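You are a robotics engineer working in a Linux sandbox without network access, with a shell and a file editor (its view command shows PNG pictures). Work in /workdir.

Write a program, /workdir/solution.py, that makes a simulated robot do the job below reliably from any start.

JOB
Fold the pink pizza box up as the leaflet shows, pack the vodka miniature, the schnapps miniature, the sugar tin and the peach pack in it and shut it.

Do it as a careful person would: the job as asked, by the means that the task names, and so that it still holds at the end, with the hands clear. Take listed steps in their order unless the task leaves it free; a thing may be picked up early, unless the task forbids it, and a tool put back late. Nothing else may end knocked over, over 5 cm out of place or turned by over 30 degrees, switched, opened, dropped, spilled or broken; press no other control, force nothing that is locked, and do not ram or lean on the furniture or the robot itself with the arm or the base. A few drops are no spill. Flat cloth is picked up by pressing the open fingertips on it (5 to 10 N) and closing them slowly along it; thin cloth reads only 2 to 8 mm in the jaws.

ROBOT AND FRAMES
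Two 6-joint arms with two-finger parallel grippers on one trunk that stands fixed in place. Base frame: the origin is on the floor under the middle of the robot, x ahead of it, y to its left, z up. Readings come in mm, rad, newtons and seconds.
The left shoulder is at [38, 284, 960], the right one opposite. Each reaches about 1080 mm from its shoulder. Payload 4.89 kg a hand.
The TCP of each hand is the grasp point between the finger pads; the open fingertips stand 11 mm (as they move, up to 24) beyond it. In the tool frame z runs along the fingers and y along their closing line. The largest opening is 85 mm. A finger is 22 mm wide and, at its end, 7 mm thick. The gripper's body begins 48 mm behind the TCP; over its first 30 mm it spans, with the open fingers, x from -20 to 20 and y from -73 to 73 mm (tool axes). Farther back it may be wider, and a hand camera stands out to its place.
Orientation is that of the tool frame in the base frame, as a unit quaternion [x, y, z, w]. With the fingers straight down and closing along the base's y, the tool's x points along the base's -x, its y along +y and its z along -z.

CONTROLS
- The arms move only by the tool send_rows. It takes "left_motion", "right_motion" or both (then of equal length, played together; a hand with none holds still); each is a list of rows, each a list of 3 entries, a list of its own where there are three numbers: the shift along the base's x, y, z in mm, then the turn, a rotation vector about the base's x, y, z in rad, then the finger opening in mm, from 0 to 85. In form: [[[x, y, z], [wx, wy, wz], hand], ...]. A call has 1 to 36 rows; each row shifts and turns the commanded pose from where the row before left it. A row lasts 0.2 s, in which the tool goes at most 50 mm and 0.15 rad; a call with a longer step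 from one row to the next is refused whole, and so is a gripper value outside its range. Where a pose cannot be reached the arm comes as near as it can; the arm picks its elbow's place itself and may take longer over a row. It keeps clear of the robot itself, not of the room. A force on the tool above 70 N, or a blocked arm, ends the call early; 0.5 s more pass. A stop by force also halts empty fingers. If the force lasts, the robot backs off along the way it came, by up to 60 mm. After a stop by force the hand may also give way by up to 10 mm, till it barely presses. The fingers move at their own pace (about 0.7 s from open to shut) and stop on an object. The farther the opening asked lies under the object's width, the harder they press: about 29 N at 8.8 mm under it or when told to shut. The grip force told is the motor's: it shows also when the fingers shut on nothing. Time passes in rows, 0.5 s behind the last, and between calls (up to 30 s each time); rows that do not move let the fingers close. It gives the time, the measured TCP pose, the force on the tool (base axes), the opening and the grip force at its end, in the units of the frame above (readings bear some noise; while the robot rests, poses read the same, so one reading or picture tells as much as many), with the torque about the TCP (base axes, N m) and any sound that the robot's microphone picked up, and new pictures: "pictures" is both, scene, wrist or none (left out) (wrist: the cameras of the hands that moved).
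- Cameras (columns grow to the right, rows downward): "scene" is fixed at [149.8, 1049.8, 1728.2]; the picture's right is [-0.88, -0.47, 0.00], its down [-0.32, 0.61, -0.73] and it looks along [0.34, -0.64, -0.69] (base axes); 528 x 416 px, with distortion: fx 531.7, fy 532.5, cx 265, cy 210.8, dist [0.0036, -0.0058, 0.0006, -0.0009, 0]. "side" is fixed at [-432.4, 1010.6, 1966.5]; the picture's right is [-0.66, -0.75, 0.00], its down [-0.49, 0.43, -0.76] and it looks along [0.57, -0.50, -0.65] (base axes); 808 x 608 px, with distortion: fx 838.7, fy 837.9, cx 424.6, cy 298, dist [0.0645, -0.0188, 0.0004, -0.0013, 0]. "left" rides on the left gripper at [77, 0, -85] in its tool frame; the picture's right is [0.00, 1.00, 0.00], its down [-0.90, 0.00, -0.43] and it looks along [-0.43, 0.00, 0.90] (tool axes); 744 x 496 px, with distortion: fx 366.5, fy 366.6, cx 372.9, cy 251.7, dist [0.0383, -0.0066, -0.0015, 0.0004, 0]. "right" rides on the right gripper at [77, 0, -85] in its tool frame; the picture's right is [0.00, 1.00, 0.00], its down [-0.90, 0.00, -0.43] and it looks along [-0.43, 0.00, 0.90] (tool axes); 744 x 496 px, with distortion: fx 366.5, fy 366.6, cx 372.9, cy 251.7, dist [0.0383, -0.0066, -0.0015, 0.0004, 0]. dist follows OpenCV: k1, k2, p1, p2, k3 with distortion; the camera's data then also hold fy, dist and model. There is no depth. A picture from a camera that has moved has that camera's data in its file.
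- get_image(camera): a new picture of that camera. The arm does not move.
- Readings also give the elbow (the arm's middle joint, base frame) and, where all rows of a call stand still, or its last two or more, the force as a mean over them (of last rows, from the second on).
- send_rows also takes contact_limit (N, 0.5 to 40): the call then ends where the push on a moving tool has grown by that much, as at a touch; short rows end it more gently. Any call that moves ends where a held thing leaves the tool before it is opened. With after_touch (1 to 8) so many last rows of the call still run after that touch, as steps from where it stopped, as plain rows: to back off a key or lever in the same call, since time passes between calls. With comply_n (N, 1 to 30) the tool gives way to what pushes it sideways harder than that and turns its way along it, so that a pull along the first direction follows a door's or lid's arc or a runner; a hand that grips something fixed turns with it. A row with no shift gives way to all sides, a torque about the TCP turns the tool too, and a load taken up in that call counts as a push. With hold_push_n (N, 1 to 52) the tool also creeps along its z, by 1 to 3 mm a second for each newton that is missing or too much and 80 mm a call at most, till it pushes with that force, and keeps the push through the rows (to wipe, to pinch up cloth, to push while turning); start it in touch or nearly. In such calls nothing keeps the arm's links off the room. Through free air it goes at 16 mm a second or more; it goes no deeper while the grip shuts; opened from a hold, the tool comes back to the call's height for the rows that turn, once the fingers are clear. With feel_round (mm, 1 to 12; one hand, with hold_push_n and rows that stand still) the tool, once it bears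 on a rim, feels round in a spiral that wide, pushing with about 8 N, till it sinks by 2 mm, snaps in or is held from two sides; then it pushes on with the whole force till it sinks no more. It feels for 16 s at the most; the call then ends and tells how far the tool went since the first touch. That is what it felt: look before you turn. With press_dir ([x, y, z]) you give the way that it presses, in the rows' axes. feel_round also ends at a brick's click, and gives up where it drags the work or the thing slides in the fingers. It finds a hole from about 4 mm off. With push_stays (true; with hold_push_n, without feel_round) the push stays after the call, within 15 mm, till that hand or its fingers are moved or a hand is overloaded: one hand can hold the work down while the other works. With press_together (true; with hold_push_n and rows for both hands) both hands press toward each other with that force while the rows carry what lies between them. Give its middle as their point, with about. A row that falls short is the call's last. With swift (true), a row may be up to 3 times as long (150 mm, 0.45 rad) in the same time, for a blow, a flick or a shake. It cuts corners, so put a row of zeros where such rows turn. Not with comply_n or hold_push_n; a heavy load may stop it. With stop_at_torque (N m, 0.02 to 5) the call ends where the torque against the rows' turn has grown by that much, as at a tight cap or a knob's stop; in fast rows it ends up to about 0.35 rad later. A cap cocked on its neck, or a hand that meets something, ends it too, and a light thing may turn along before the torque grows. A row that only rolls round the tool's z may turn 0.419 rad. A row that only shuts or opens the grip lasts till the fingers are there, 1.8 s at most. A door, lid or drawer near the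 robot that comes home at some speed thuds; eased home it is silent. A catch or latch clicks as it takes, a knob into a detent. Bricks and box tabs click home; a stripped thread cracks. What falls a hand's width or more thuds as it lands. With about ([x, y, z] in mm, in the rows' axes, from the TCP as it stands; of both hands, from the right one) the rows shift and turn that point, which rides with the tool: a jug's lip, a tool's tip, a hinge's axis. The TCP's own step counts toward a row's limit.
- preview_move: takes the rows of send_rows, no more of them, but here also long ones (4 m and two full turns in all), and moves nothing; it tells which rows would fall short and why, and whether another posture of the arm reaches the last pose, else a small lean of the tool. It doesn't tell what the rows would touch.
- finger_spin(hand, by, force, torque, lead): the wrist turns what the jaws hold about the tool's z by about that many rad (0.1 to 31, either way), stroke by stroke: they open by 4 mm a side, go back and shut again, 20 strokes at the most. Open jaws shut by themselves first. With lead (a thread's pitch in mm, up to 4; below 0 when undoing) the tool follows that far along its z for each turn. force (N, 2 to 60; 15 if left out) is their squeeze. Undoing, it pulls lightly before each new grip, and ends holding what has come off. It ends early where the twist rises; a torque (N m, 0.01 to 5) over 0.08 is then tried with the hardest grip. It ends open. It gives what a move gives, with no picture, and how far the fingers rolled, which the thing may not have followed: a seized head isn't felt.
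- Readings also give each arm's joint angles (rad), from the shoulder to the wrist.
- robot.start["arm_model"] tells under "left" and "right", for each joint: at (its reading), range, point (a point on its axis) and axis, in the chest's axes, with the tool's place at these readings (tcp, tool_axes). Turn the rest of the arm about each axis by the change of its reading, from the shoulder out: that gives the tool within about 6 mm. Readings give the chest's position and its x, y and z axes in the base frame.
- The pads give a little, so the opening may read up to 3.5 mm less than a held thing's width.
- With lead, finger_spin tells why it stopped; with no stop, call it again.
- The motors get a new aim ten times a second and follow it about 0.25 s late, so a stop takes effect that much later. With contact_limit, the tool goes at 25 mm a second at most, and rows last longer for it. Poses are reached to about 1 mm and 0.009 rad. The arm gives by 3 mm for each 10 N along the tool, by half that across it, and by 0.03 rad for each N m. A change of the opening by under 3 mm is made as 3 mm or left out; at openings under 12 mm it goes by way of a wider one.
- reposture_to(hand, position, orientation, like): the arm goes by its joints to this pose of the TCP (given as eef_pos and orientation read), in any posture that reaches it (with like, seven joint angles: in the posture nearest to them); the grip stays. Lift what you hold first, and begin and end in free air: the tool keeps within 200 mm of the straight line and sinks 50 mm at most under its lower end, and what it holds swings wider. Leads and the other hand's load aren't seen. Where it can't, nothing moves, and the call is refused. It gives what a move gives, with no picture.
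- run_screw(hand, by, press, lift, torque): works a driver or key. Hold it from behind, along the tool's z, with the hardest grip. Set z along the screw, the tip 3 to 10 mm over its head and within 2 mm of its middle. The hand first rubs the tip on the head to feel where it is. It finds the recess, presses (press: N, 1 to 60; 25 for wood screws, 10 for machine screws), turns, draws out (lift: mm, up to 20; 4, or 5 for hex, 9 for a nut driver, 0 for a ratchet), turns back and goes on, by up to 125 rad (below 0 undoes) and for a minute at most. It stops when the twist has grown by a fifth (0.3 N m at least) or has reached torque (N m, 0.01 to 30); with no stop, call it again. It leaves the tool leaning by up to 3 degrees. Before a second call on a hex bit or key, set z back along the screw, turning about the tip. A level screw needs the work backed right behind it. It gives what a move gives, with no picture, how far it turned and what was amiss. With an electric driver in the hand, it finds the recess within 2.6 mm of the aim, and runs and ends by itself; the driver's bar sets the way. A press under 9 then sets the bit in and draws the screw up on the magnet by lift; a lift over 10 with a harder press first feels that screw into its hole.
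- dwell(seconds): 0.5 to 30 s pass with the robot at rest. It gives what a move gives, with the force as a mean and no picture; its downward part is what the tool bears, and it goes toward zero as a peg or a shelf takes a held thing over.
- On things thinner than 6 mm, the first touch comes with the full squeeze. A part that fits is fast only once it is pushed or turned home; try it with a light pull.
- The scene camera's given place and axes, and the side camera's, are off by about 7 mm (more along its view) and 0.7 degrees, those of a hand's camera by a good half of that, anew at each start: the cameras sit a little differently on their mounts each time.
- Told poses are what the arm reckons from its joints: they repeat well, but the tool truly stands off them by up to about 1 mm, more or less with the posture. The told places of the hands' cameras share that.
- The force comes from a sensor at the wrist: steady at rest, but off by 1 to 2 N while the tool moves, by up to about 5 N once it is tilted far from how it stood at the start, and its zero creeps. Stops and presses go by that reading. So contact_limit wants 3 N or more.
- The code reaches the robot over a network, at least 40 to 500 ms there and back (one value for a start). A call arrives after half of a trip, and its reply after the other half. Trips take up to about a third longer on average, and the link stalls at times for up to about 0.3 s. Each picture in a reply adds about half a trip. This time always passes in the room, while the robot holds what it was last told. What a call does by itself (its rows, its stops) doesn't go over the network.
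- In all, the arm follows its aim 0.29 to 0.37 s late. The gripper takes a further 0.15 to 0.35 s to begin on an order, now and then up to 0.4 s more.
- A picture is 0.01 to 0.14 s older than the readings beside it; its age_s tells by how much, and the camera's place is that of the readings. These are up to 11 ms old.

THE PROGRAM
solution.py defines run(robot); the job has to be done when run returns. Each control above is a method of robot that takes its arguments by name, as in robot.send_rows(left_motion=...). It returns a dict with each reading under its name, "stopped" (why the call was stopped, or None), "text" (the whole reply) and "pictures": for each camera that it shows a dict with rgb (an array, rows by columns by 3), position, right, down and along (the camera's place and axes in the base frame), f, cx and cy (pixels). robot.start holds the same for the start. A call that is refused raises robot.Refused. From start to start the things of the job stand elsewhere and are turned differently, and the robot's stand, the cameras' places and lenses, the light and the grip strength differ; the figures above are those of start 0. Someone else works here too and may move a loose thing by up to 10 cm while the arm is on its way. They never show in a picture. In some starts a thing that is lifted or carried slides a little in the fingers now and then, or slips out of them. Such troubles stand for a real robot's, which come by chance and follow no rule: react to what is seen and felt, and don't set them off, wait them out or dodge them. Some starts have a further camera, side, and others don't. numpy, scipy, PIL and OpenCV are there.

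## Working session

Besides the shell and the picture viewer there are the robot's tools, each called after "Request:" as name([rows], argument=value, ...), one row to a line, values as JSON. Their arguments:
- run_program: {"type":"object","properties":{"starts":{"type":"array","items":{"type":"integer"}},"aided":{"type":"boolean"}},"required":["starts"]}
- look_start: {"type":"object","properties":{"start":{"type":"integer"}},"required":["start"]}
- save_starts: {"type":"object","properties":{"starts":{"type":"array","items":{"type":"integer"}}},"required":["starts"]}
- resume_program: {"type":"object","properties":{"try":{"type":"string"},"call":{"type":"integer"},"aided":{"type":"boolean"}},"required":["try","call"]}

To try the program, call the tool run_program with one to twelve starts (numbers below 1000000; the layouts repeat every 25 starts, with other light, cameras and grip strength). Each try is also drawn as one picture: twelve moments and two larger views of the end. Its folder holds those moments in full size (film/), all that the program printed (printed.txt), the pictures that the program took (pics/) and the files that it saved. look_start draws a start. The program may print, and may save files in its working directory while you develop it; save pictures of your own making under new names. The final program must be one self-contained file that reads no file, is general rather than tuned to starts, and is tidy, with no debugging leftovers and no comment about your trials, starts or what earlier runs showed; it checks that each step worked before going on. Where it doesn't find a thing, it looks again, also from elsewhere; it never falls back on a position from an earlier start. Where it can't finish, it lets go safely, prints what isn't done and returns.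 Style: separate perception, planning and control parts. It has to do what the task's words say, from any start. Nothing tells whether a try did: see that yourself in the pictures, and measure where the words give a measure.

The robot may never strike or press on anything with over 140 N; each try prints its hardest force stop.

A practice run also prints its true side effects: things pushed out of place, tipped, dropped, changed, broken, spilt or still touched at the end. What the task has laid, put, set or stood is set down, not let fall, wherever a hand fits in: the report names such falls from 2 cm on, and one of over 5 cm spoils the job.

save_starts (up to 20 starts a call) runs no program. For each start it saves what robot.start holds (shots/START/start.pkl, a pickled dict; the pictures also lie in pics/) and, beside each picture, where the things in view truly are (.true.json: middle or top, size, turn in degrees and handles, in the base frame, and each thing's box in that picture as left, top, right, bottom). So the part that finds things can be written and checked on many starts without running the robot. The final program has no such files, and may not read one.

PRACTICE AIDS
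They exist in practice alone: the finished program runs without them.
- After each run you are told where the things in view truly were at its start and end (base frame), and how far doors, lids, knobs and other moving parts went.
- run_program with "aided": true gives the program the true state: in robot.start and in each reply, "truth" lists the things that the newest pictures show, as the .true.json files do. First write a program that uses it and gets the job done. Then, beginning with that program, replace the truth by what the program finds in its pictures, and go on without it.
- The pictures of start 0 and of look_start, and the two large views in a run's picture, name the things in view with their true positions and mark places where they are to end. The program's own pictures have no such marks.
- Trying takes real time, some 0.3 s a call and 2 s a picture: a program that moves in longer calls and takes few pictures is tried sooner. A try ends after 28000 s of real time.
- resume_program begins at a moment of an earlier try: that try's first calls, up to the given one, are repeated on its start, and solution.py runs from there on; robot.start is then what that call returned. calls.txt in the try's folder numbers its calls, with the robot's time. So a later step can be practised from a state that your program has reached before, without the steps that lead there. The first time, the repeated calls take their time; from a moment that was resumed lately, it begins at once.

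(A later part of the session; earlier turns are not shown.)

```bash
cd /workdir && ls . src dev runs && cat src/a_model.py && cat src/b_see.py
```

```text
.:
dev
pics
runs
shots
solution.py
src
start0

dev:
common.py
lib0.py
m.png
m2.png
mont.py
ortho.py
reach.py
t1.py

runs:
003_start18
004_start4
005_start0
006_start0
007_start0
008_start0
009_start0
010_start0
011_start0
012_start0
013_start0
014_start0
015_start0
016_start0
017_start0
018_start0
019_start0
020_start0
021_start0
022_start0
023_start0
024_start0
025_start0
026_start0
027_start0
028_start0
029_start0
030_start0
031_start0
032_start0

src:
a_model.py
b_see.py
"""Fold the pizza box from its flat blank, pack the four things into it and shut it.

Lengths are in mm, angles in degrees, forces in N.  The box frame has its origin on the
table under the middle of the box's floor, x toward the right side and y toward the lid.
"""
import re
from collections import namedtuple
from dataclasses import dataclass, field, replace

import cv2
import numpy as np
from scipy.ndimage import gaussian_filter1d, map_coordinates
from scipy.optimize import least_squares
from scipy.spatial.transform import Rotation

HANDS = ('left', 'right')
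UP = np.array([0.0, 0.0, 1.0])


class Failure(Exception):
    """A step did not work."""


# ======================================================================================
# Geometry and the model of the blank
# ======================================================================================

def vec(x, y, z=0.0):
    return np.array([x, y, z], float)


def heading(azimuth):
    return vec(np.cos(np.radians(azimuth)), np.sin(np.radians(azimuth)))


def azimuth_of(direction):
    return float(np.degrees(np.arctan2(direction[1], direction[0])))


def turned(degrees):
    """Rotation matrix of a rotation vector given in degrees."""
    return Rotation.from_rotvec(np.radians(degrees)).as_matrix()


Panel = namedtuple('Panel', 'parent hinge outward outline')


def blank_panels():
    """The flat blank.  A panel folds up about a line through hinge, across its outward azimuth."""
    def strip(parent, y0, y1, half0, half1=None):
        half1 = half1 or half0
        return Panel(parent, (0, y0), 90 if y1 > y0 else 270,
                     [(-half0, y0), (half0, y0), (half1, y1), (-half1, y1)])

    panels = {
        'floor': strip(None, -91.5, 91.5, 101.5),
        'front wall': strip('floor', -91.5, -140.7, 103),
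        'wall top': strip('front wall', -140.7, -147.4, 98.5),
        'inner wall': strip('wall top', -147.4, -195, 98.5, 96),
        'back wall': strip('floor', 91.5, 140.6, 101.5),
        'lid': strip('back wall', 140.6, 313.6, 97),
        'flap': strip('lid', 313.6, 354, 92, 80),
    }
    paired = {
        'side': ('floor', (101.5, 0), 0, [(101.5, -88.2), (150.5, -88.2), (150.5, 88.2), (101.5, 88.2)]),
        'front ear': ('{} side', (0, -88.2), 270,
                      [(104.5, -88.2), (148.5, -88.2), (148.5, -128), (138.5, -148), (104.5, -148)]),
        'back ear': ('{} side', (0, 88.2), 90,
                     [(104.5, 88.2), (148.5, 88.2), (148.5, 124), (138.5, 144), (104.5, 144)]),
        'tab': ('inner wall', (0, -195), 270, [(40, -195), (73, -195), (71, -198), (42, -198)]),
        'wing': ('lid', (97, 0), 0, [(97, 147), (105, 148.5), (115, 154), (123, 163), (131, 176),
                                     (138, 191), (138, 291), (97, 306)]),
    }
    for side, sign in (('right', 1), ('left', -1)):
        for name, (parent, (hx, hy), outward, outline) in paired.items():
            panels[f'{side} {name}'] = Panel(parent.format(side), (sign * hx, hy), (90 + sign * (outward - 90)) % 360,
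                                             [(sign * x, y) for x, y in outline])
    return panels


PANELS = blank_panels()
CARD = 3.0              # thickness of the card; the creases lie at half of it
USUAL_TABLE = 740.0     # first guess of the table's height, which is then measured


@dataclass
class Box:
    """Where the box stands and how far each crease is folded."""
    origin: np.ndarray
    yaw: float
    angles: dict = field(default_factory=dict)

    def place(self, point):
        """A point of the box frame in the base frame."""
        return self.origin + np.asarray(point, float) @ turned(UP * self.yaw).T

    def local(self, point):
        return (np.asarray(point, float) - self.origin) @ turned(UP * self.yaw)

    def folded(self, angles):
        return replace(self, angles={**self.angles, **angles})

    def frames(self):
        """For each panel, the rotation and shift from the flat blank to the base frame."""
        frames = {None: (turned(UP * self.yaw), self.origin)}
        for name, panel in PANELS.items():
            rotation, shift = frames[panel.parent]
            if self.angles.get(name):
                hinge = vec(*panel.hinge, CARD / 2)
                fold = turned(heading(panel.outward - 90) * self.angles[name])
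                rotation, shift = rotation @ fold, shift + rotation @ (hinge - fold @ hinge)
            frames[name] = rotation, shift
        return [frames[name] for name in PANELS]

    def carry(self, panel_numbers, points):
        """Points of the flat blank, each on the panel with the given number, in the base frame."""
        rotations, shifts = map(np.array, zip(*self.frames()))
        return np.einsum('nij,...nj->...ni', rotations[panel_numbers], points) + shifts[panel_numbers]


# ======================================================================================
# Perception
# ======================================================================================

class View:
    """A picture with its camera.  mount is the camera's error: a shift and a turn in its own axes."""

    def __init__(self, camera, picture, mount=np.zeros(6)):
        self.camera = camera
        self.mount = mount
        self.rgb = cv2.GaussianBlur(np.asarray(picture['rgb'], np.float32), (0, 0), 0.8)
        self.told_position = np.array(picture['position'], float)
        self.told_axes = Rotation.from_matrix(np.c_[picture['right'], picture['down'], picture['along']]).as_matrix()
        self.focal = np.array([picture['f'], picture.get('fy', picture['f'])])
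        self.centre = np.array([picture['cx'], picture['cy']])
        self.distortion = picture.get('dist', [0] * 5)
        red, green, blue = np.moveaxis(self.rgb, 2, 0)
        self.pinkness = (red + blue - 2 * green) / (red + blue + 2 * green + 80)
        self.brightness = self.rgb.max(axis=2)

    def pose(self, mount=None):
        mount = self.mount if mount is None else mount
        return self.told_position + self.told_axes @ mount[:3], self.told_axes @ turned(mount[3:])

    def project(self, points, mount=None):
        position, axes = self.pose(mount)
        local = (points - position) @ axes
        x, y = np.moveaxis(np.clip(local[..., :2] / np.maximum(local[..., 2:], 1), -20, 20), -1, 0)
        k1, k2, p1, p2, k3 = self.distortion
        r2 = np.minimum(x * x + y * y, 2.5)
        radial = 1 + r2 * (k1 + r2 * (k2 + r2 * k3)) + 2 * (p1 * y + p2 * x)
        return np.stack([x * radial + p2 * r2, y * radial + p1 * r2], -1) * self.focal + self.centre

    def from_above(self, image, points):
        """The image resampled at a grid of points of the room; NaN where the picture ends."""
        pixels = self.project(points).astype(np.float32)
        return cv2.remap(image, pixels, None, cv2.INTER_LINEAR, borderValue=(np.nan,) * 4)


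def sample(image, pixels):
    return map_coordinates(image, [pixels[..., 1], pixels[..., 0]], order=1, cval=np.nan)


def level_grid(centre, half, cell):
    """A square, level grid of points: rows run along y, columns along x."""
    x, y = np.meshgrid(*[np.arange(-half, half + cell / 2, cell)] * 2)
    return centre + np.stack([x, y, np.zeros_like(x)], -1)


def rim_points(spacing=5.0):
    """Points along the rims of all panels: panel numbers, places and directions on the flat blank."""
    numbers, places, directions = [], [], []
    for number, panel in enumerate(PANELS.values()):
        corners = [vec(x, y, CARD / 2) for x, y in panel.outline]
        for a, b in zip(corners, corners[1:] + corners[:1]):
            length = np.linalg.norm(b - a)
            count = int(length / spacing)
            for k in range(1, count):
                numbers.append(number)
                places.append(a + (b - a) * k / count)
                directions.append((b - a) / length)
    return np.array(numbers), np.array(places), np.array(directions)


RIM = rim_points()
Outline = namedtuple('Outline', 'panels points pixels normals')


def silhouette(box, view):
    mask = np.zeros(view.pinkness.shape, np.uint8)
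    for panel, (rotation, shift) in zip(PANELS.values(), box.frames()):
        corners = np.array([(x, y, z) for x, y in panel.outline for z in (0, CARD)]) @ rotation.T + shift
        cv2.fillConvexPoly(mask, cv2.convexHull(np.round(view.project(corners) * 8).astype(np.int32)), 1, shift=3)
    return mask.astype(np.float32)


def expected_outline(box, view):
    """The rim points that should part card from background in the picture, with outward normals."""
    numbers, places, directions = RIM
    middle, ahead, upper = view.project(box.carry(numbers, np.array([places, places + directions, places + UP])))
    normals = (ahead - middle)[:, ::-1] * [1, -1]
    normals /= np.linalg.norm(normals, axis=1, keepdims=True) + 1e-9
    mask = silhouette(box, view)
    step = sum(sample(mask, middle - k * normals) - sample(mask, middle + k * normals) for k in (5, 9)) / 2
    normals *= np.sign(np.nan_to_num(step))[:, None]
    points = places + np.outer(np.sum((upper - middle) * normals, axis=1) > 0, UP * CARD / 2)
    keep = np.abs(step) > 0.95
    numbers, points = numbers[keep], points[keep]
    return Outline(numbers, points, view.project(box.carry(numbers, points)), normals[keep])


def seen_outline(box, view, span):
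    """The expected outline, moved onto the card's edge where one shows within span pixels."""
    expected = expected_outline(box, view)
    offsets = np.arange(-span - 4, span + 4.1, 0.5)
    lines = expected.pixels[:, None] + offsets[:, None] * expected.normals[:, None]
    along = expected.normals[:, None, ::-1] * [1, -1]
    profiles = np.mean([sample(view.pinkness, lines + k * along) for k in (-2, 0, 2)], axis=0)
    profiles = np.minimum(profiles, 0.13)
    slopes = np.nan_to_num(-gaussian_filter1d(profiles, 2.0, axis=1, order=1))
    best = 8 + np.argmax(slopes[:, 8:-8], axis=1)
    rows = np.arange(len(best))
    before, peak, after = (slopes[rows, best + k] for k in (-1, 0, 1))
    shift = offsets[best] + 0.25 * (after - before) / np.maximum(2 * peak - before - after, 1e-9)
    inside, outside = profiles[rows, best - 8], profiles[rows, best + 8]
    keep = ((peak >= np.maximum(before, after)) & (inside > 0.04) & (inside - outside > 0.035)
            & (sample(view.brightness, lines[rows, best + 8]) > 40))
    pixels = expected.pixels + shift[:, None] * expected.normals
    return Outline(expected.panels[keep], expected.points[keep], pixels[keep], expected.normals[keep])


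def outline_errors(box, view, outline, mount=None):
    pixels = view.project(box.carry(outline.panels, outline.points), mount)
    return np.sum((pixels - outline.pixels) * outline.normals, axis=1)


def agreement(box, views):
    """The share of the expected outline that the pictures bear out."""
    expected = sum(len(expected_outline(box, view).panels) for view in views)
    return sum(len(seen_outline(box, view, 2).panels) for view in views) / max(expected, 60)


def fit_box(box, views, loose=None, spans=(14, 7, 3)):
    """Fit the box's place to the pictures, and the angles in loose, each as uncertain as given there."""
    loose = loose or {}
    scales = np.array([10, 10, 3, *loose.values()], float)

    def changed(x):
        dx, dy, dyaw, *folds = x * scales
        angles = {name: box.angles.get(name, 0) + fold for name, fold in zip(loose, folds)}
        return replace(box, origin=box.origin + vec(dx, dy), yaw=box.yaw + dyaw).folded(angles)

    def errors(x, outlines):
        return np.concatenate([x] + [outline_errors(changed(x), *pair) for pair in zip(views, outlines)])

    x = np.zeros(len(scales))
    for span in spans:
        outlines = [seen_outline(changed(x), view, span) for view in views]
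        x = least_squares(errors, x, args=(outlines,), loss='cauchy', f_scale=span / 4, max_nfev=15).x
    return changed(x)


def calibrate(box, views):
    """Fit the flat blank's place, the table's height and each camera's mount to several views."""
    cameras = sorted({view.camera for view in views})
    scales = np.array([30, 30, 30, 10] + ([2.5] * 3 + [0.25] * 3) * len(cameras))

    def changed(x):
        values = x * scales
        return (replace(box, origin=box.origin + values[:3], yaw=box.yaw + values[3]),
                dict(zip(cameras, values[4:].reshape(-1, 6))))

    def errors(x, outlines):
        moved, mounts = changed(x)
        return np.concatenate([np.repeat(x, 100) / 3] + [outline_errors(moved, view, outline, mounts[view.camera])
                                                         for view, outline in zip(views, outlines)])

    x = np.zeros(len(scales))
    for span in (20, 10, 5, 3):
        outlines = [seen_outline(changed(x)[0], view, span) for view in views]
        x = least_squares(errors, x, args=(outlines,), loss='soft_l1', f_scale=span / 4, max_nfev=15).x
        for view in views:
            view.mount = changed(x)[1][view.camera]
    return changed(x)


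def search_box(box, views, half, turns, cell=5.0):
    """The place within half of the box's present one, turned by one of turns, that best fits the pictures."""
    radius = 380
    grid = level_grid(box.origin, half + radius, cell)
    slopes = np.zeros(grid.shape[:2] + (2,), np.float32)
    for view in views:
        pinkness = view.from_above(np.clip(view.pinkness, 0, 0.11), grid)
        slopes += np.nan_to_num(np.stack(np.gradient(pinkness), -1))
    slopes = cv2.GaussianBlur(slopes, (0, 0), 1.2)
    eye = views[0].pose()[0]
    shadows = []
    for panel, (rotation, shift) in zip(PANELS.values(), box.frames()):
        rays = np.array([vec(x, y) for x, y in panel.outline]) @ rotation.T + shift - eye
        shadows.append(eye + rays * (box.origin[2] - eye[2]) / np.minimum(rays[:, 2:], -20) - box.origin)
    found = []
    for turn in turns:
        shape = np.zeros((int(2 * radius / cell) + 1,) * 2, np.uint8)
        for shadow in shadows:
            corners = ((shadow @ turned(UP * turn).T)[:, :2] + radius) / cell
            cv2.fillPoly(shape, [np.round(corners * 8).astype(np.int32)], 1, shift=3)
        template = np.stack(np.gradient(shape.astype(np.float32)), -1)
        _, score, _, (column, row) = cv2.minMaxLoc(cv2.matchTemplate(slopes, template, cv2.TM_CCORR))
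        found.append((score, column * cell - half, row * cell - half, turn))
    _, dx, dy, turn = max(found)
    return replace(box, origin=box.origin + vec(dx, dy), yaw=box.yaw + turn)
```

```bash
cd /workdir && cat dev/lib0.py && cat dev/common.py dev/t1.py dev/mont.py dev/reach.py
```

```text
import numpy as np, cv2, json, pickle, time
from scipy.spatial.transform import Rotation as Rot, Slerp
np.set_printoptions(precision=1, suppress=True, linewidth=200)
H=('left','right')
def unit(v):
    v=np.asarray(v,float); return v/np.linalg.norm(v)
def rot(axis,deg): return Rot.from_rotvec(unit(axis)*np.radians(deg)).as_matrix()
X,Y,Z=np.eye(3)
def dirv(deg): return np.array([np.cos(np.radians(deg)),np.sin(np.radians(deg)),0])
def ori(cam,lean=0,toward=0):
    """camera side (tool x) azimuth; the wrist leans by lean toward azimuth"""
    x=dirv(cam); R=np.c_[x,np.cross(-Z,x),-Z]
    return rot(np.cross(Z,dirv(toward)),lean)@R
CAM_P=np.array([77.,0,-85]); CAM_R=np.array([[0,1,0],[-0.9028,0,-0.43],[-0.43,0,0.9028]]).T
def tool_for_cam(pos,along,down):
    a=unit(along); d=unit(np.array(down)-a*np.dot(a,down)); r=np.cross(d,a)
    R=np.c_[r,d,a]@CAM_R.T
    R=Rot.from_matrix(R).as_matrix()
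    return np.array(pos)-R@CAM_P,R
SHORT={'left side':'LS','right side':'RS','left front ear':'LFE','right front ear':'RFE','left back ear':'LBE','right back ear':'RBE','front wall':'FW','wall top':'WT','inner wall':'IW','back wall':'BW','lid':'LID','left lid wing':'LW','right lid wing':'RW','lid flap':'FL'}
HIDE=[]
class Rig:
    def __init__(s,robot):
        s.r=robot; s.last=robot.start; s.T={}; s.p={}; s.R={}; s.n=0
        s.sync(); s.g={h:float(np.clip(s.last[h+'_grip_width'],0,85)) for h in H}
        for h in H:
            if s.g[h]<3: s.g[h]=0.
        s.note(robot.start)
        if 'pink pizza box' not in s.T: s.pic('side'); s.pic('scene')
        s.frame()
    def frame(s):
        b=s.T['pink pizza box']; s.c=np.array(b['centre'][:2]+[740.]); s.yaw=b['yaw']
        P={'front wall':(0,-91.5),'back wall':(0,91.5),'left side':(-101.5,0),'right side':(101.5,0)}
        pr=[(0j,complex(*b['centre'][:2]))]+[(complex(*v),complex(*s.T['pink pizza box '+k]['pivot'][:2])) for k,v in P.items() if 'pink pizza box '+k in s.fresh]
        if len(pr)>2:
            a,c=np.array(pr).T; r=((c-c.mean())*np.conj(a-a.mean())).sum(); r/=abs(r); t=c.mean()-r*a.mean(); s.c=np.array([t.real,t.imag,740.]); s.yaw=np.degrees(np.angle(r))
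        s.B=rot(Z,s.yaw)
    def pic(s,cam):
        o=s.r.get_image(camera=cam); s.note(o); return o
    def note(s,o):
        if 'left_eef_pos' in o: s.last=o
        s.fresh=[]
        for x in o.get('truth') or []: s.T[x['name']]=x; s.fresh.append(x['name'])
    def sync(s,hs=H):
        for h in hs:
            s.p[h]=np.array(s.last[h+'_eef_pos'],float); s.R[h]=Rot.from_quat(s.last[h+'_orientation']).as_matrix()
    def state(s):
        b=s.T['pink pizza box']
        return f"box {((np.array(b['centre'])-s.c)@s.B).round()} {b['yaw']-s.yaw:.0f} t{b['tilt']} "+' '.join(f"{v}={s.T['pink pizza box '+k]['now']:.1f}{'' if 'pink pizza box '+k in s.fresh else '?'}" for k,v in SHORT.items() if v not in HIDE and 'pink pizza box '+k in s.T and s.T['pink pizza box '+k]['now']**2>0.3)
    def at(s,h,tip=(0,0,0),cmd=False):
        if cmd: return (s.p[h]+s.R[h]@tip-s.c)@s.B
        R=Rot.from_quat(s.last[h+'_orientation']).as_matrix()
        return (np.array(s.last[h+'_eef_pos'])+R@tip-s.c)@s.B
    def rows(s,h,p,R,g,tip,step,turn,n=None):
        tip=np.array(tip,float); R0=s.R[h]; q0=s.p[h]+R0@tip
        q1=q0 if p is None else s.c+s.B@np.array(p,float); R=R0 if R is None else s.B@R; g=s.g[h] if g is None else g
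        w=Rot.from_matrix(R@R0.T).as_rotvec()
        n=n or max(1,int(np.ceil(np.linalg.norm(q1-q0)/step)),int(np.ceil(np.linalg.norm(w)/turn)))
        out=[]
        for i in range(1,n+1):
            Ri=Rot.from_rotvec(w*i/n).as_matrix()@R0; pi=q0+(q1-q0)*i/n-Ri@tip
            out.append([list(map(float,pi-s.p[h])),list(map(float,w/n)),float(g)]); s.p[h]=pi; s.R[h]=Ri
        s.g[h]=g
        return out
    def send(s,rows,tips,tag='',free=False,**kw):
        n=max(len(r) for r in rows.values())
        for h,r in rows.items(): r+= [[[0,0,0],[0,0,0],s.g[h]]]*(n-len(r))
        pics=kw.pop('pictures',None)
        for i in range(0,n,36):
            k=dict(kw)
            if pics and i+36>=n: k['pictures']=pics
            o=s.r.send_rows(**{h+'_motion':r[i:i+36] for h,r in rows.items()},**k); s.note(o); s.n+=1
            extra=[l for l in o['text'].split('\n') if not l.startswith(('time_s','left_','right_','chest','left joints allow','right joints allow'))]
            extra=[x for x in extra if 'as much as was asked' not in x]
            if extra: print('   TEXT',extra)
            if o['stopped'] or 'comply_n' in kw: s.sync(rows)
            elif 'hold_push_n' in kw:
                for h in rows:
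                    d=np.array(kw['press_dir']); k=2 if abs(d[2])>.5 else 3.3
                    s.p[h]=s.p[h]+d*((np.array(o[h+'_eef_pos'])-s.p[h])@d-np.array(o[h+'_force'])@d/k)
            elif free and i+36>=n:
                for h in rows:
                    e=np.array(o[h+'_eef_pos'])-s.p[h]; s.p[h]=s.p[h]+np.where(abs(e)>1.4,e,0.3*e)
            if o['stopped']: break
        if tag or not free: print(f"{s.n} t={o['time_s']} {tag}{'!' if o['stopped'] else ''}",' '.join(f"{h[0].upper()} {s.at(h,tips[h])} e{s.at(h,tips[h])-s.at(h,tips[h],True)} g{o[h+'_grip_width']}/{o[h+'_finger_force']}" for h in rows),'FL',np.array(o['left_force'])@s.B,'FR',np.array(o['right_force'])@s.B,s.state())
        return o
    def go(s,h,p=None,R=None,g=None,tip=(0,0,0),step=40,turn=0.14,wait=0,**kw):
        return s.path(h,[(p,R,g)],tip,step,turn,wait,**kw)
    def path(s,h,pts,tip=(0,0,0),step=40,turn=0.14,wait=0,**kw):
        rows=[]
        for pt in pts:
            p,R,g=(tuple(pt)+(None,None))[:3] if isinstance(pt,tuple) else (pt,None,None)
            rows+=s.rows(h,p,R,g,tip,step,turn)
        rows+=[[[0,0,0],[0,0,0],float(s.g[h])]]*wait
        return s.send({h:rows},{h:tip},**kw)
    def dwell(s,t):
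        o=s.r.dwell(seconds=t); s.note(o); s.n+=1; print(f"{s.n} t={o['time_s']} dwell",'FL',np.array(o['left_force'])@s.B,'FR',np.array(o['right_force'])@s.B,s.state()); return o
SHUT=np.array([0,0,24.])

def ext(w): return 23.9-56.88+np.sqrt(57.15**2-(w/2-5.5)**2)
def pad(R,u,w):
    return np.array([0,np.sign(R[:,1]@u)*w/2,ext(w)])
def V(x,y,z=0.): return np.array([x,y,z],float)
def up(g,h,z=110):
    p=g.at(h,SHUT,True); g.go(h,[p[0],p[1],z],tip=SHUT,free=True,tag='up')
def hold(g,h,p,R,f=35,z=3):
    g.frame()
    g.go(h,V(*p,110),R,0,tip=SHUT,free=True)
    low=11*abs(R[2,0])+7*abs(R[2,1])
    o=g.go(h,V(*p,z+2+low),tip=SHUT,free=True); f0=np.array(o[h+'_force'])
    o=g.go(h,tip=SHUT,wait=7,hold_push_n=f,push_stays=True,press_dir=[0,0,-1],tag='hold')
    d=(np.array(o[h+'_force'])-f0)@g.B/3.5; d[2]=0
    g.go(h,g.at(h,SHUT,True)+d,tip=SHUT,wait=3,hold_push_n=f,push_stays=True,press_dir=[0,0,-1],tag='hold')
def arcpt(h,u,a,r,off=1.5):
    a=np.radians(a); return h+u*(r*np.cos(a)+off*np.sin(a))+Z*(1.5+r*np.sin(a)-off*np.cos(a))
def lift(g,hand,h,az,L,cam,first=34,to=45,F=18,w=85,tilt=3.5):
    g.frame()
    u=dirv(az); R=ori(cam,tilt,az); tip=pad(R,u,w); h=V(*h)
    g.path(hand,[(h+u*(L+5)+Z*110,R,w),h+u*(L+5)+Z*4],tip=tip,free=True)
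    g.go(hand,h+u*(L+5)-Z*3,tip=tip,step=2,contact_limit=3)
    z=g.at(hand,tip)[2]; h=h+Z*(z-0.5)
    g.path(hand,[arcpt(h,u,0,L+4)-Z*2,arcpt(h,u,0,L-1)-Z*2],tip=tip,step=2)
    kw=dict(tip=tip,hold_push_n=F,press_dir=list(map(float,-g.B@u)))
    g.path(hand,[arcpt(h,u,0,L-1)-Z]*5+[arcpt(h,u,a,L-1) for a in np.linspace(0,first,9)[1:]],tag='first',**kw)
    g.path(hand,[arcpt(h,u,first/2,L+7),arcpt(h,u,0,L+6)-Z,arcpt(h,u,0,L-1)-Z],tip=tip,step=6,tag='down')
    g.path(hand,[arcpt(h,u,0,L-1)]*3+[arcpt(h,u,a,L-1) for a in np.linspace(0,30,7)[1:]],tag='second',**kw)
    o=g.path(hand,[arcpt(h,u,a,L-4) for a in (35,40,45)],tip=tip,step=8,wait=2,tag='third')
    assert np.array(o[hand+'_force'])@g.B@u>2
    return h,u,tip
def split(t):
    bw=np.interp(t,[0,36,112,200],[0,20,90,90]); return bw,t-bw
def over3(g,hand,h,az,cam,L,top,t,tilt=5):
    u=dirv(az); R=ori(cam,tilt,az); r=L-11
    g.path(hand,[tcp(R,u,w,arcpt(h,u,a,rr)) for a,rr,w in zip(np.linspace(50,85,8),np.linspace(L-4,r,8),np.linspace(78,24,8))],step=15,wait=2,tag='raise')
    g.path(hand,[tcp(R,u,24,arcpt(h,u,a,r)) for a in np.linspace(95,top,6)],step=8,wait=2,tag='over')
    for i in range(t//4): g.dwell(3.5)
    g.path(hand,[tcp(R,u,24,arcpt(h,u,a,r)) for a in (120,100,85,75,65)]+[tcp(R,u,24,h+u*18+Z*110)],step=20,free=True,tag='released')
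def over(g,hand,h,u,tip,L,top,t):
    r=0.75*L
    g.path(hand,[arcpt(h,u,a,r) for a in np.linspace(90,top,6)],tip=tip,step=8,wait=2,tag='over')
    for i in range(t//4): g.dwell(3.5)
    g.path(hand,[arcpt(h,u,a,r) for a in (115,90)]+[h+u*35+Z*(L-5),h+u*35+Z*110],tip=tip,step=20,free=True,tag='released')
def ear(g,hand,sx,sy,R,top,t,z=26,r=42):
    h=V(sx*103,sy*88.2,z)
    def P(a):
        a=np.radians(a); d=V(-sx*np.sin(a),sy*np.cos(a)); n=V(sx*np.cos(a),sy*np.sin(a))
        pts=np.array([[x,y,0] for x in(-11,11) for y in(-7,7)]+[[x,y,k] for x in(-10,10) for y in(-14,14) for k in(-8,-22)])@R.T
        return h+d*r+n*(1.5-(pts@n).min())+Z*np.interp(np.degrees(a),[30,85],[-3,3])
    g.go(hand,P(-45)+Z*80,R,0,tip=SHUT,free=True)
    g.go(hand,P(-45),tip=SHUT,free=True)
    g.path(hand,[P(a) for a in np.linspace(-30,85,10)],tip=SHUT,step=12,wait=1,tag='ear')
    g.path(hand,[P(a) for a in np.linspace(95,top,5)],tip=SHUT,step=12,wait=1,tag='ear')
    g.dwell(t)
    g.path(hand,[P(a) for a in np.linspace(top,60,5)[1:]]+[P(60)+Z*80],tip=SHUT,step=30,free=True,tag='released')
def tcp(R,u,w,p):
    return (np.array(p,float)-R@pad(R,u,w),R,float(w))
def over2(g,hand,h,az,cam,L,top,t,tilt=5):
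    u=dirv(az); R=ori(cam,tilt,az); r=L-11
    g.path(hand,[tcp(R,u,w,arcpt(h,u,a,rr)) for a,rr,w in zip(np.linspace(50,85,8),np.linspace(L-4,r,8),np.linspace(78,24,8))],step=15,wait=2,tag='raise')
    g.path(hand,[tcp(R,u,24,arcpt(h,u,a,r)) for a in np.linspace(95,top,8)],step=8,wait=2,tag='over')
    for i in range(t//4): g.dwell(3.5)
    g.path(hand,[tcp(R,u,24,arcpt(h,u,a,r)) for a in (140,120,100,85,75)]+[tcp(R,u,24,h+u*12+Z*110)],step=20,free=True,tag='released')
def lift2(g,hand,h,az,L,cam,F=12,w=85):
    g.frame()
    u=dirv(az); R=ori(cam,3,az); tip=pad(R,u,w); h=V(*h)
    g.go(hand,h+u*(L+5)+Z*110,R,w,tip=tip,free=True)
    g.go(hand,h+u*(L+5)+Z*4,tip=tip,free=True)
    g.go(hand,h+u*(L+5)-Z*3,tip=tip,step=2,contact_limit=3)
    z=g.at(hand,tip)[2]; h=h+Z*(z-0.8)
    g.go(hand,arcpt(h,u,0,L-8),tip=tip,step=2,contact_limit=5)
    h=h+u*((g.at(hand,tip)-h)@u-L)
    kw=dict(tip=tip,hold_push_n=F,press_dir=list(map(float,-g.B@u)),push_stays=True,tag='first')
    g.path(hand,[arcpt(h,u,0,L)]*4+[(arcpt(h,u,a,L-0.011*a*a),ori(cam,3+a,az)) for a in np.linspace(0,24,13)[1:]],**kw)
    return h,u

def square(g,hand,sx,R):
    e=11*abs(R[0,0])+12*abs(R[0,1])
    g.path(hand,[(V(sx*(120+e),-70,70),R,0),V(sx*(120+e),-70,40)],tip=SHUT,free=True)
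    g.path(hand,[V(sx*(101+e),-70,40)],tip=SHUT,step=6,tag='square')
    g.path(hand,[V(sx*(112+e),-70,42),V(sx*(112+e),-70,100)],tip=SHUT,free=True,tag='squared')
def lidpt(bw,lid,s,n):
    a=np.radians(bw); b=np.radians(bw+lid)
    return V(0,91.5+49.1*np.cos(a)+s*np.cos(b)-n*np.sin(b),1.5+49.1*np.sin(a)+s*np.sin(b)+n*np.cos(b))
import json,pickle,glob,numpy as np,cv2
def truth(s):
    T={}
    for f in sorted(glob.glob(f'/workdir/shots/{s}/pics/*.true.json')):
        for t in json.load(open(f))['things']:
            T[t['name']]=t
    return T
def start(s): return pickle.load(open(f'/workdir/shots/{s}/start.pkl','rb'))
def loadpic(path):
    c=json.load(open(path[:-4]+'.json')); c={k:(np.array(v,float) if isinstance(v,list) else v) for k,v in c.items()}
    c['rgb']=cv2.imread(path)[:,:,::-1].copy(); return c
def proj(c,P):
    P=np.asarray(P,float); d=P-c['position']; z=d@c['along']; x=d@c['right']/z; y=d@c['down']/z
    k1,k2,p1,p2,k3=c['dist']; r=x*x+y*y; f=1+k1*r+k2*r*r
    return np.stack([c['f']*(x*f+2*p1*x*y+p2*(r+2*x*x))+c['cx'],c['fy']*(y*f+p1*(r+2*y*y)+2*p2*x*y)+c['cy']],-1)
def Rz(a): return np.array([[np.cos(a),-np.sin(a),0],[np.sin(a),np.cos(a),0],[0,0,1]])
from common import *
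import time
exec(open('../src/a_model.py').read()+open('../src/b_see.py').read())
np.set_printoptions(precision=1,suppress=True,linewidth=200)
for i in range(25):
    s=start(i); b=truth(i)['pink pizza box']; t=time.time()
    vs=[View(k,s['pictures'][k]) for k in('scene','left','right')]
    b0=search_box(Box(vec(700,100,740),0),vs,400,range(-180,180,3)); t1=time.time()
    b1,m=calibrate(b0,vs)
    print(i,b0.origin[:2]-b['centre'][:2],b0.yaw-b['yaw'],b1.origin-[*b['centre'][:2],740],round(b1.yaw-b['yaw'],1),[round(agreement(b1,[v]),2) for v in vs],'%.1f %.1f'%(t1-t,time.time()-t1),m['left'])
import sys,cv2,glob,numpy as np,os
# usage: mont.py run-glob pattern cols width
run=sorted(glob.glob('/workdir/runs/'+sys.argv[1]+'*'))[-1]
fs=[]
for pat in sys.argv[2].split(','):
    if pat.startswith('-'): fs+=sorted(glob.glob(run+'/pics/*.png'))[int(pat):]
    elif '/' in pat: fs+=sorted(glob.glob(run+'/'+pat+'*.png'))
    else: fs+=sorted(glob.glob(run+'/pics/'+pat+'*.png'))
cols=int(sys.argv[3]) if len(sys.argv)>3 else 2; W=int(sys.argv[4]) if len(sys.argv)>4 else 640; Hh=W*2//3
ims=[]
for f in fs:
    im=cv2.imread(f); k=min(W/im.shape[1],Hh/im.shape[0]); im=cv2.resize(im,None,fx=k,fy=k,interpolation=cv2.INTER_AREA if k<1 else cv2.INTER_CUBIC)
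    c=np.zeros((Hh,W,3),'u1'); im=im[:Hh,:W]; c[:im.shape[0],:im.shape[1]]=im; cv2.putText(c,os.path.basename(f)[:-4],(4,14),0,0.5,(0,255,255)); ims.append(c)
while len(ims)%cols: ims.append(np.zeros((Hh,W,3),'u1'))
cv2.imwrite('/workdir/dev/m.png',np.vstack([np.hstack(ims[i:i+cols]) for i in range(0,len(ims),cols)]))
from common import *
np.set_printoptions(precision=0,suppress=True,linewidth=200)
for s in range(25):
    T=truth(s); b=T['pink pizza box']; c=np.array(b['centre']); B=Rz(np.radians(b['yaw']))
    def d(p,h): return np.linalg.norm((c+B@np.array([*p,0]))[:2]-[60,420*h])
    lf=T.get('leaflet',dict(yaw=0,centre=[0,9999,0])); LB=Rz(np.radians(lf['yaw'])); 
    def dl(p):
        q=(c+B@np.array([*p,0])-lf['centre'])@LB; return abs(q[1])-96.5, q[0]
    print(s,c[:2],b['yaw'],'R:',np.array([d(p,-1) for p in[(-55,0),(0,-195),(0,-88),(0,155),(-60,200),(-138,200),(0,300)]]),'L:',np.array([d(p,1) for p in[(150,0),(125,-135),(138,200),(-138,200),(0,354),(0,-88)]]),'leaf',np.array([dl(p) for p in[(148,-148),(150,0),(138,200),(138,290)]]).ravel())
```

```bash
cd /workdir && for r in 016 017 018 019 020 021 022; do echo "#### $r"; head -3 runs/${r}_start0/calls.txt | cut -c1-200; awk '/^def run|^def front|^def shut/{p=1} p' runs/${r}_start0/solution.py; done
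```

```text
#### 016
1 2.5 s send_rows
2 3.8 s send_rows
3 6.1 s send_rows
def run(robot):
    g=Rig(robot)
    L=103.5; u=dirv(270)
    h=V(0,-91.5,0)
    g.frame()
    g.path('right',[tcp(ori(180,t,270),u,85,arcpt(h,u,a,r)) for a,r,t in zip(np.linspace(36,55,6),np.linspace(90,88,6),np.linspace(33,15,6))],step=12,wait=2,tag='raise')
    g.path('right',[tcp(ori(180,t,270),u,w,arcpt(h,u,a,88)) for a,t,w in zip(np.linspace(57,80,10),np.linspace(15,5,10),np.linspace(80,20,10))],step=12,wait=3,tag='raise',pictures='both')
    R=ori(180,5,270)
    g.path('right',[tcp(R,u,20,arcpt(h,u,90,88))],step=8,wait=2,tag='raise')
    h2=V(0,-88,49.2)
    for a0,a1 in((95,120),(125,150),(155,180)):
        g.path('right',[tcp(R,u,20,arcpt(h2,u,a,38,off=4.5-3*(a-90)/90)) for a in np.linspace(a0,a1,4)],step=8,wait=2,tag='roll',pictures='both' if a1==180 else None)
    g.pic('left')
#### 017
1 2.5 s send_rows
2 3.8 s send_rows
3 6.1 s send_rows
def run(robot):
    g=Rig(robot)
    hold(g,'left',(70,0),ori(90,15,45),f=40)
    h,u,tip=lift(g,'right',(-101.5,0),180,49,270)
    over2(g,'right',h,180,270,49,160,12)
    up(g,'left'); g.go('left',[110,20,130],ori(90),tip=SHUT,free=True)
    hold(g,'right',(-55,0),ori(180,28,180),f=40)
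    h,u,tip=lift(g,'left',(101.5,0),0,49,90)
    over2(g,'left',h,0,90,49,160,8)
    ear(g,'left',1,-1,ori(45,5,45),145,8)
    up(g,'right'); g.go('right',[-120,-130,130],ori(180,10,180),tip=SHUT,free=True)
    hold(g,'left',(10,60),ori(90,25,90),f=35)
    ear(g,'right',-1,-1,ori(180,10,180),145,8)
    h,u=lift2(g,'right',(0,-91.5),270,103.5,180)
    g.frame(); h=V(0,-91.5,0)
    g.path('right',[tcp(ori(180,t,270),u,85,arcpt(h,u,a,r)) for a,r,t in zip(np.linspace(31,55,6),np.linspace(90,88,6),np.linspace(33,15,6))],step=12,wait=2,tag='raise')
    g.path('right',[tcp(ori(180,t,270),u,w,arcpt(h,u,a,88)) for a,t,w in zip(np.linspace(57,80,10),np.linspace(15,5,10),np.linspace(80,20,10))],step=12,wait=3,tag='raise',pictures='wrist')
    R=ori(180,5,270)
    g.path('right',[tcp(R,u,20,arcpt(h,u,90,88))],step=8,wait=2,tag='raise')
    h2=V(0,-90,49.2)
    for a0,a1 in((95,120),(125,150),(155,175)):
        g.path('right',[tcp(R,u,20,arcpt(h2,u,a,38,off=4.5-3*(a-90)/90)) for a in np.linspace(a0,a1,4)],step=8,wait=2,tag='roll',pictures='both' if a1==175 else None)
#### 018
1 2.5 s send_rows
2 3.8 s send_rows
3 6.1 s send_rows
def run(robot):
    g=Rig(robot)
    square(g,'left',1,ori(90,5,45))
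    up(g,'right'); g.go('right',[-120,-130,130],ori(180,10,180),tip=SHUT,free=True)
    hold(g,'left',(0,45),ori(90,25,90),f=35)
    ear(g,'right',-1,-1,ori(180,10,180),145,8)
    square(g,'right',-1,ori(180,5,180))
    hand='right'; az=270; cam=180; L=54; w=85
    g.frame()
    u=dirv(az); R=ori(cam,3,az); tip=pad(R,u,w); h=V(0,-141)
    g.go(hand,h+u*(L+5)+Z*90,R,w,tip=tip,free=True)
    g.go(hand,h+u*(L+5)+Z*4,tip=tip,free=True)
    g.go(hand,h+u*(L+5)-Z*3,tip=tip,step=2,contact_limit=3)
    z=g.at(hand,tip)[2]; h=h+Z*(z-0.8)
    g.go(hand,arcpt(h,u,0,L-8),tip=tip,step=2,contact_limit=5)
    h=h+u*((g.at(hand,tip)-h)@u-L)
    g.path(hand,[arcpt(h,u,0,L)]*4+[arcpt(h,u,a,L) for a in np.linspace(0,42,10)[1:]],tip=tip,hold_push_n=15,press_dir=list(map(float,-g.B@u)),tag='first')
    g.path(hand,[arcpt(h,u,30,L+4),arcpt(h,u,15,L+9),arcpt(h,u,8,L+10)],tip=tip,step=8,tag='down',free=True)
    R=ori(cam,38,az)
    g.go(hand,h+u*(L+6)+Z*6,R,tip=tip,free=True,tag='ramp',pictures='wrist')
    g.go(hand,h+u*(L-12)+Z*6,R,tip=tip,step=5,tag='under')
    h=V(0,-91.5,0)
    for a0,a1,t0,t1 in ((6,20,38,38),(24,40,38,30),(44,60,28,15)):
        g.path('right',[tcp(ori(180,t,270),u,85,arcpt(h,u,a,83)) for a,t in zip(np.linspace(a0,a1,5),np.linspace(t0,t1,5))],step=12,wait=1,tag='raise')
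    g.path('right',[tcp(ori(180,t,270),u,w,arcpt(h,u,a,86)) for a,t,w in zip(np.linspace(62,80,8),np.linspace(15,5,8),np.linspace(80,20,8))],step=12,wait=3,tag='raise',pictures='wrist')
    R=ori(180,5,270)
    g.path('right',[tcp(R,u,20,arcpt(h,u,90,88))],step=8,wait=2,tag='raise')
    h2=V(0,-90,49.2)
    for a0,a1 in((95,120),(125,150),(155,175)):
        g.path('right',[tcp(R,u,20,arcpt(h2,u,a,38,off=4.5-3*(a-90)/90)) for a in np.linspace(a0,a1,4)],step=8,wait=2,tag='roll',pictures='wrist' if a1==175 else None)
#### 019
1 2.5 s send_rows
2 3.8 s send_rows
3 6.1 s send_rows
def run(robot):
    g=Rig(robot)
    hand='right'; az=270; cam=180; L=54; w=85
    g.frame()
    u=dirv(az); R=ori(cam,3,az); tip=pad(R,u,w); h=g.at(hand,tip)-u*L-Z*0.8
    g.path(hand,[arcpt(h,u,0,L)]*4+[(arcpt(h,u,a,L),ori(cam,3+0.6*a,az)) for a in np.linspace(0,42,10)[1:]],tip=tip,hold_push_n=15,press_dir=list(map(float,-g.B@u)),tag='first')
    p=g.at(hand,tip)
    for d in range(5,31,5):
        g.go(hand,p-u*d,tip=tip,step=2.5,tag='in')
    h=V(0,-91.5,0)
    for a0,a1,t0,t1 in ((36,48,28,25),(50,62,25,15)):
        g.path('right',[tcp(ori(180,t,270),u,85,arcpt(h,u,a,np.interp(a,[36,62],[73,82]))) for a,t in zip(np.linspace(a0,a1,4),np.linspace(t0,t1,4))],step=12,wait=1,tag='raise')
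    g.path('right',[tcp(ori(180,t,270),u,w,arcpt(h,u,a,86)) for a,t,w in zip(np.linspace(62,80,8),np.linspace(15,5,8),np.linspace(80,20,8))],step=12,wait=3,tag='raise')
    R=ori(180,5,270)
    g.path('right',[tcp(R,u,20,arcpt(h,u,90,88))],step=8,wait=2,tag='raise')
    h2=V(0,-90,49.2)
    for a0,a1 in((95,120),(125,150),(155,175)):
        g.path('right',[tcp(R,u,20,arcpt(h2,u,a,38,off=4.5-3*(a-90)/90)) for a in np.linspace(a0,a1,4)],step=8,wait=2,tag='roll',pictures='wrist' if a1==175 else None)
#### 020
1 2.5 s send_rows
2 3.8 s send_rows
3 6.1 s send_rows
def run(robot):
    g=Rig(robot)
    hand='right'; g.p[hand]=g.p[hand]+g.B@V(0,0.6,-1.8)
    R=ori(180,5,270)
    g.path(hand,[tcp(R,Y,20,V(0,-48,55))],step=6,tag='slide')
    R=ori(180)
    g.path(hand,[tcp(R,Y,w,V(0,-48,54)) for w in np.linspace(20,50,8)],step=6,wait=2,tag='open')
    def P(a,r=37):
        a=np.radians(a); y=-85+r*np.cos(a)+1.5*np.sin(a); z=50.7-r*np.sin(a)+1.5*np.cos(a)
        return tcp(R,Y,y+94,V(0,y,z))
    for a0,a1 in((10,25),(30,45),(50,60),(65,70),(75,80)):
        g.path(hand,[P(a,np.interp(a,[10,80],[37,30])) for a in np.linspace(a0,a1,3)],step=6,wait=2,tag=f'roll{a1}')
    g.go(hand,g=9,wait=3,tag='pinch')
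    g.go(hand,g=0,wait=3,tag='pinch')
    g.go(hand,g=30,wait=3,tag='open')
    up(g,hand,130); g.pic('right')
#### 021
1 2.5 s send_rows
2 3.8 s send_rows
3 6.1 s send_rows
def run(robot):
    g=Rig(robot)
    hand='right'
    R=ori(180)
    g.path(hand,[tcp(R,Y,48,V(0,-152,110)),tcp(R,Y,48,V(0,-152,74))],wait=2,free=True,tag='behind')
    for pts in ([(-130,76),(-92,78)],[(-72,73),(-56,65)],[(-48,52)]):
        g.path(hand,[tcp(R,Y,48,V(0,y,z)) for y,z in pts],step=6,tag='push')
    def P(a,r=37):
        a=np.radians(a); y=-85+r*np.cos(a)+1.5*np.sin(a); z=49-r*np.sin(a)+1.5*np.cos(a)
        return tcp(R,Y,y+93,V(0,y,z))
    for a0,a1 in((10,25),(30,45),(50,60),(65,70),(75,80)):
        g.path(hand,[P(a,np.interp(a,[10,80],[37,33])) for a in np.linspace(a0,a1,3)],step=6,wait=2,tag=f'roll{a1}')
    g.go(hand,g=9,wait=1,tag='pinch')
    g.go(hand,g=0,wait=1,tag='pinch')
    g.go(hand,g=30,wait=1,tag='open')
    up(g,hand,130); g.pic('right')
#### 022
1 2.5 s send_rows
2 3.8 s send_rows
3 6.1 s send_rows
def run(robot):
    g=Rig(robot)
    hand='right'; g.p[hand]=g.p[hand]+g.B@V(0,0,-3.6)
    R=ori(180)
    g.path(hand,[tcp(R,Y,31,V(0,-62,18)),tcp(R,Y,31,V(0,-62,15))],step=2,wait=1,tag='low')
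    g.path(hand,[tcp(R,Y,27,V(0,-66,12))],step=2,wait=1,tag='low')
    g.path(hand,[tcp(R,Y,23,V(0,-70,12))],step=2,wait=1,tag='low')
    g.path(hand,[tcp(R,Y,19,V(0,-74,13))],step=2,wait=1,tag='low')
    g.path(hand,[tcp(R,Y,15,V(0,-77,14))],step=2,wait=1,tag='low')
    g.go(hand,V(0,-84,38),g=0,wait=1,tag='pinch')
    g.go(hand,V(0,-86,39),g=0,wait=1,tag='pinch')
    g.go(hand,V(0,-88,39),g=0,wait=1,tag='pinch')
    g.go(hand,V(0,-88,34),g=0,wait=1,tag='down')
    g.go(hand,g=30,wait=1,tag='open')
    up(g,hand,130); g.pic('right')
```

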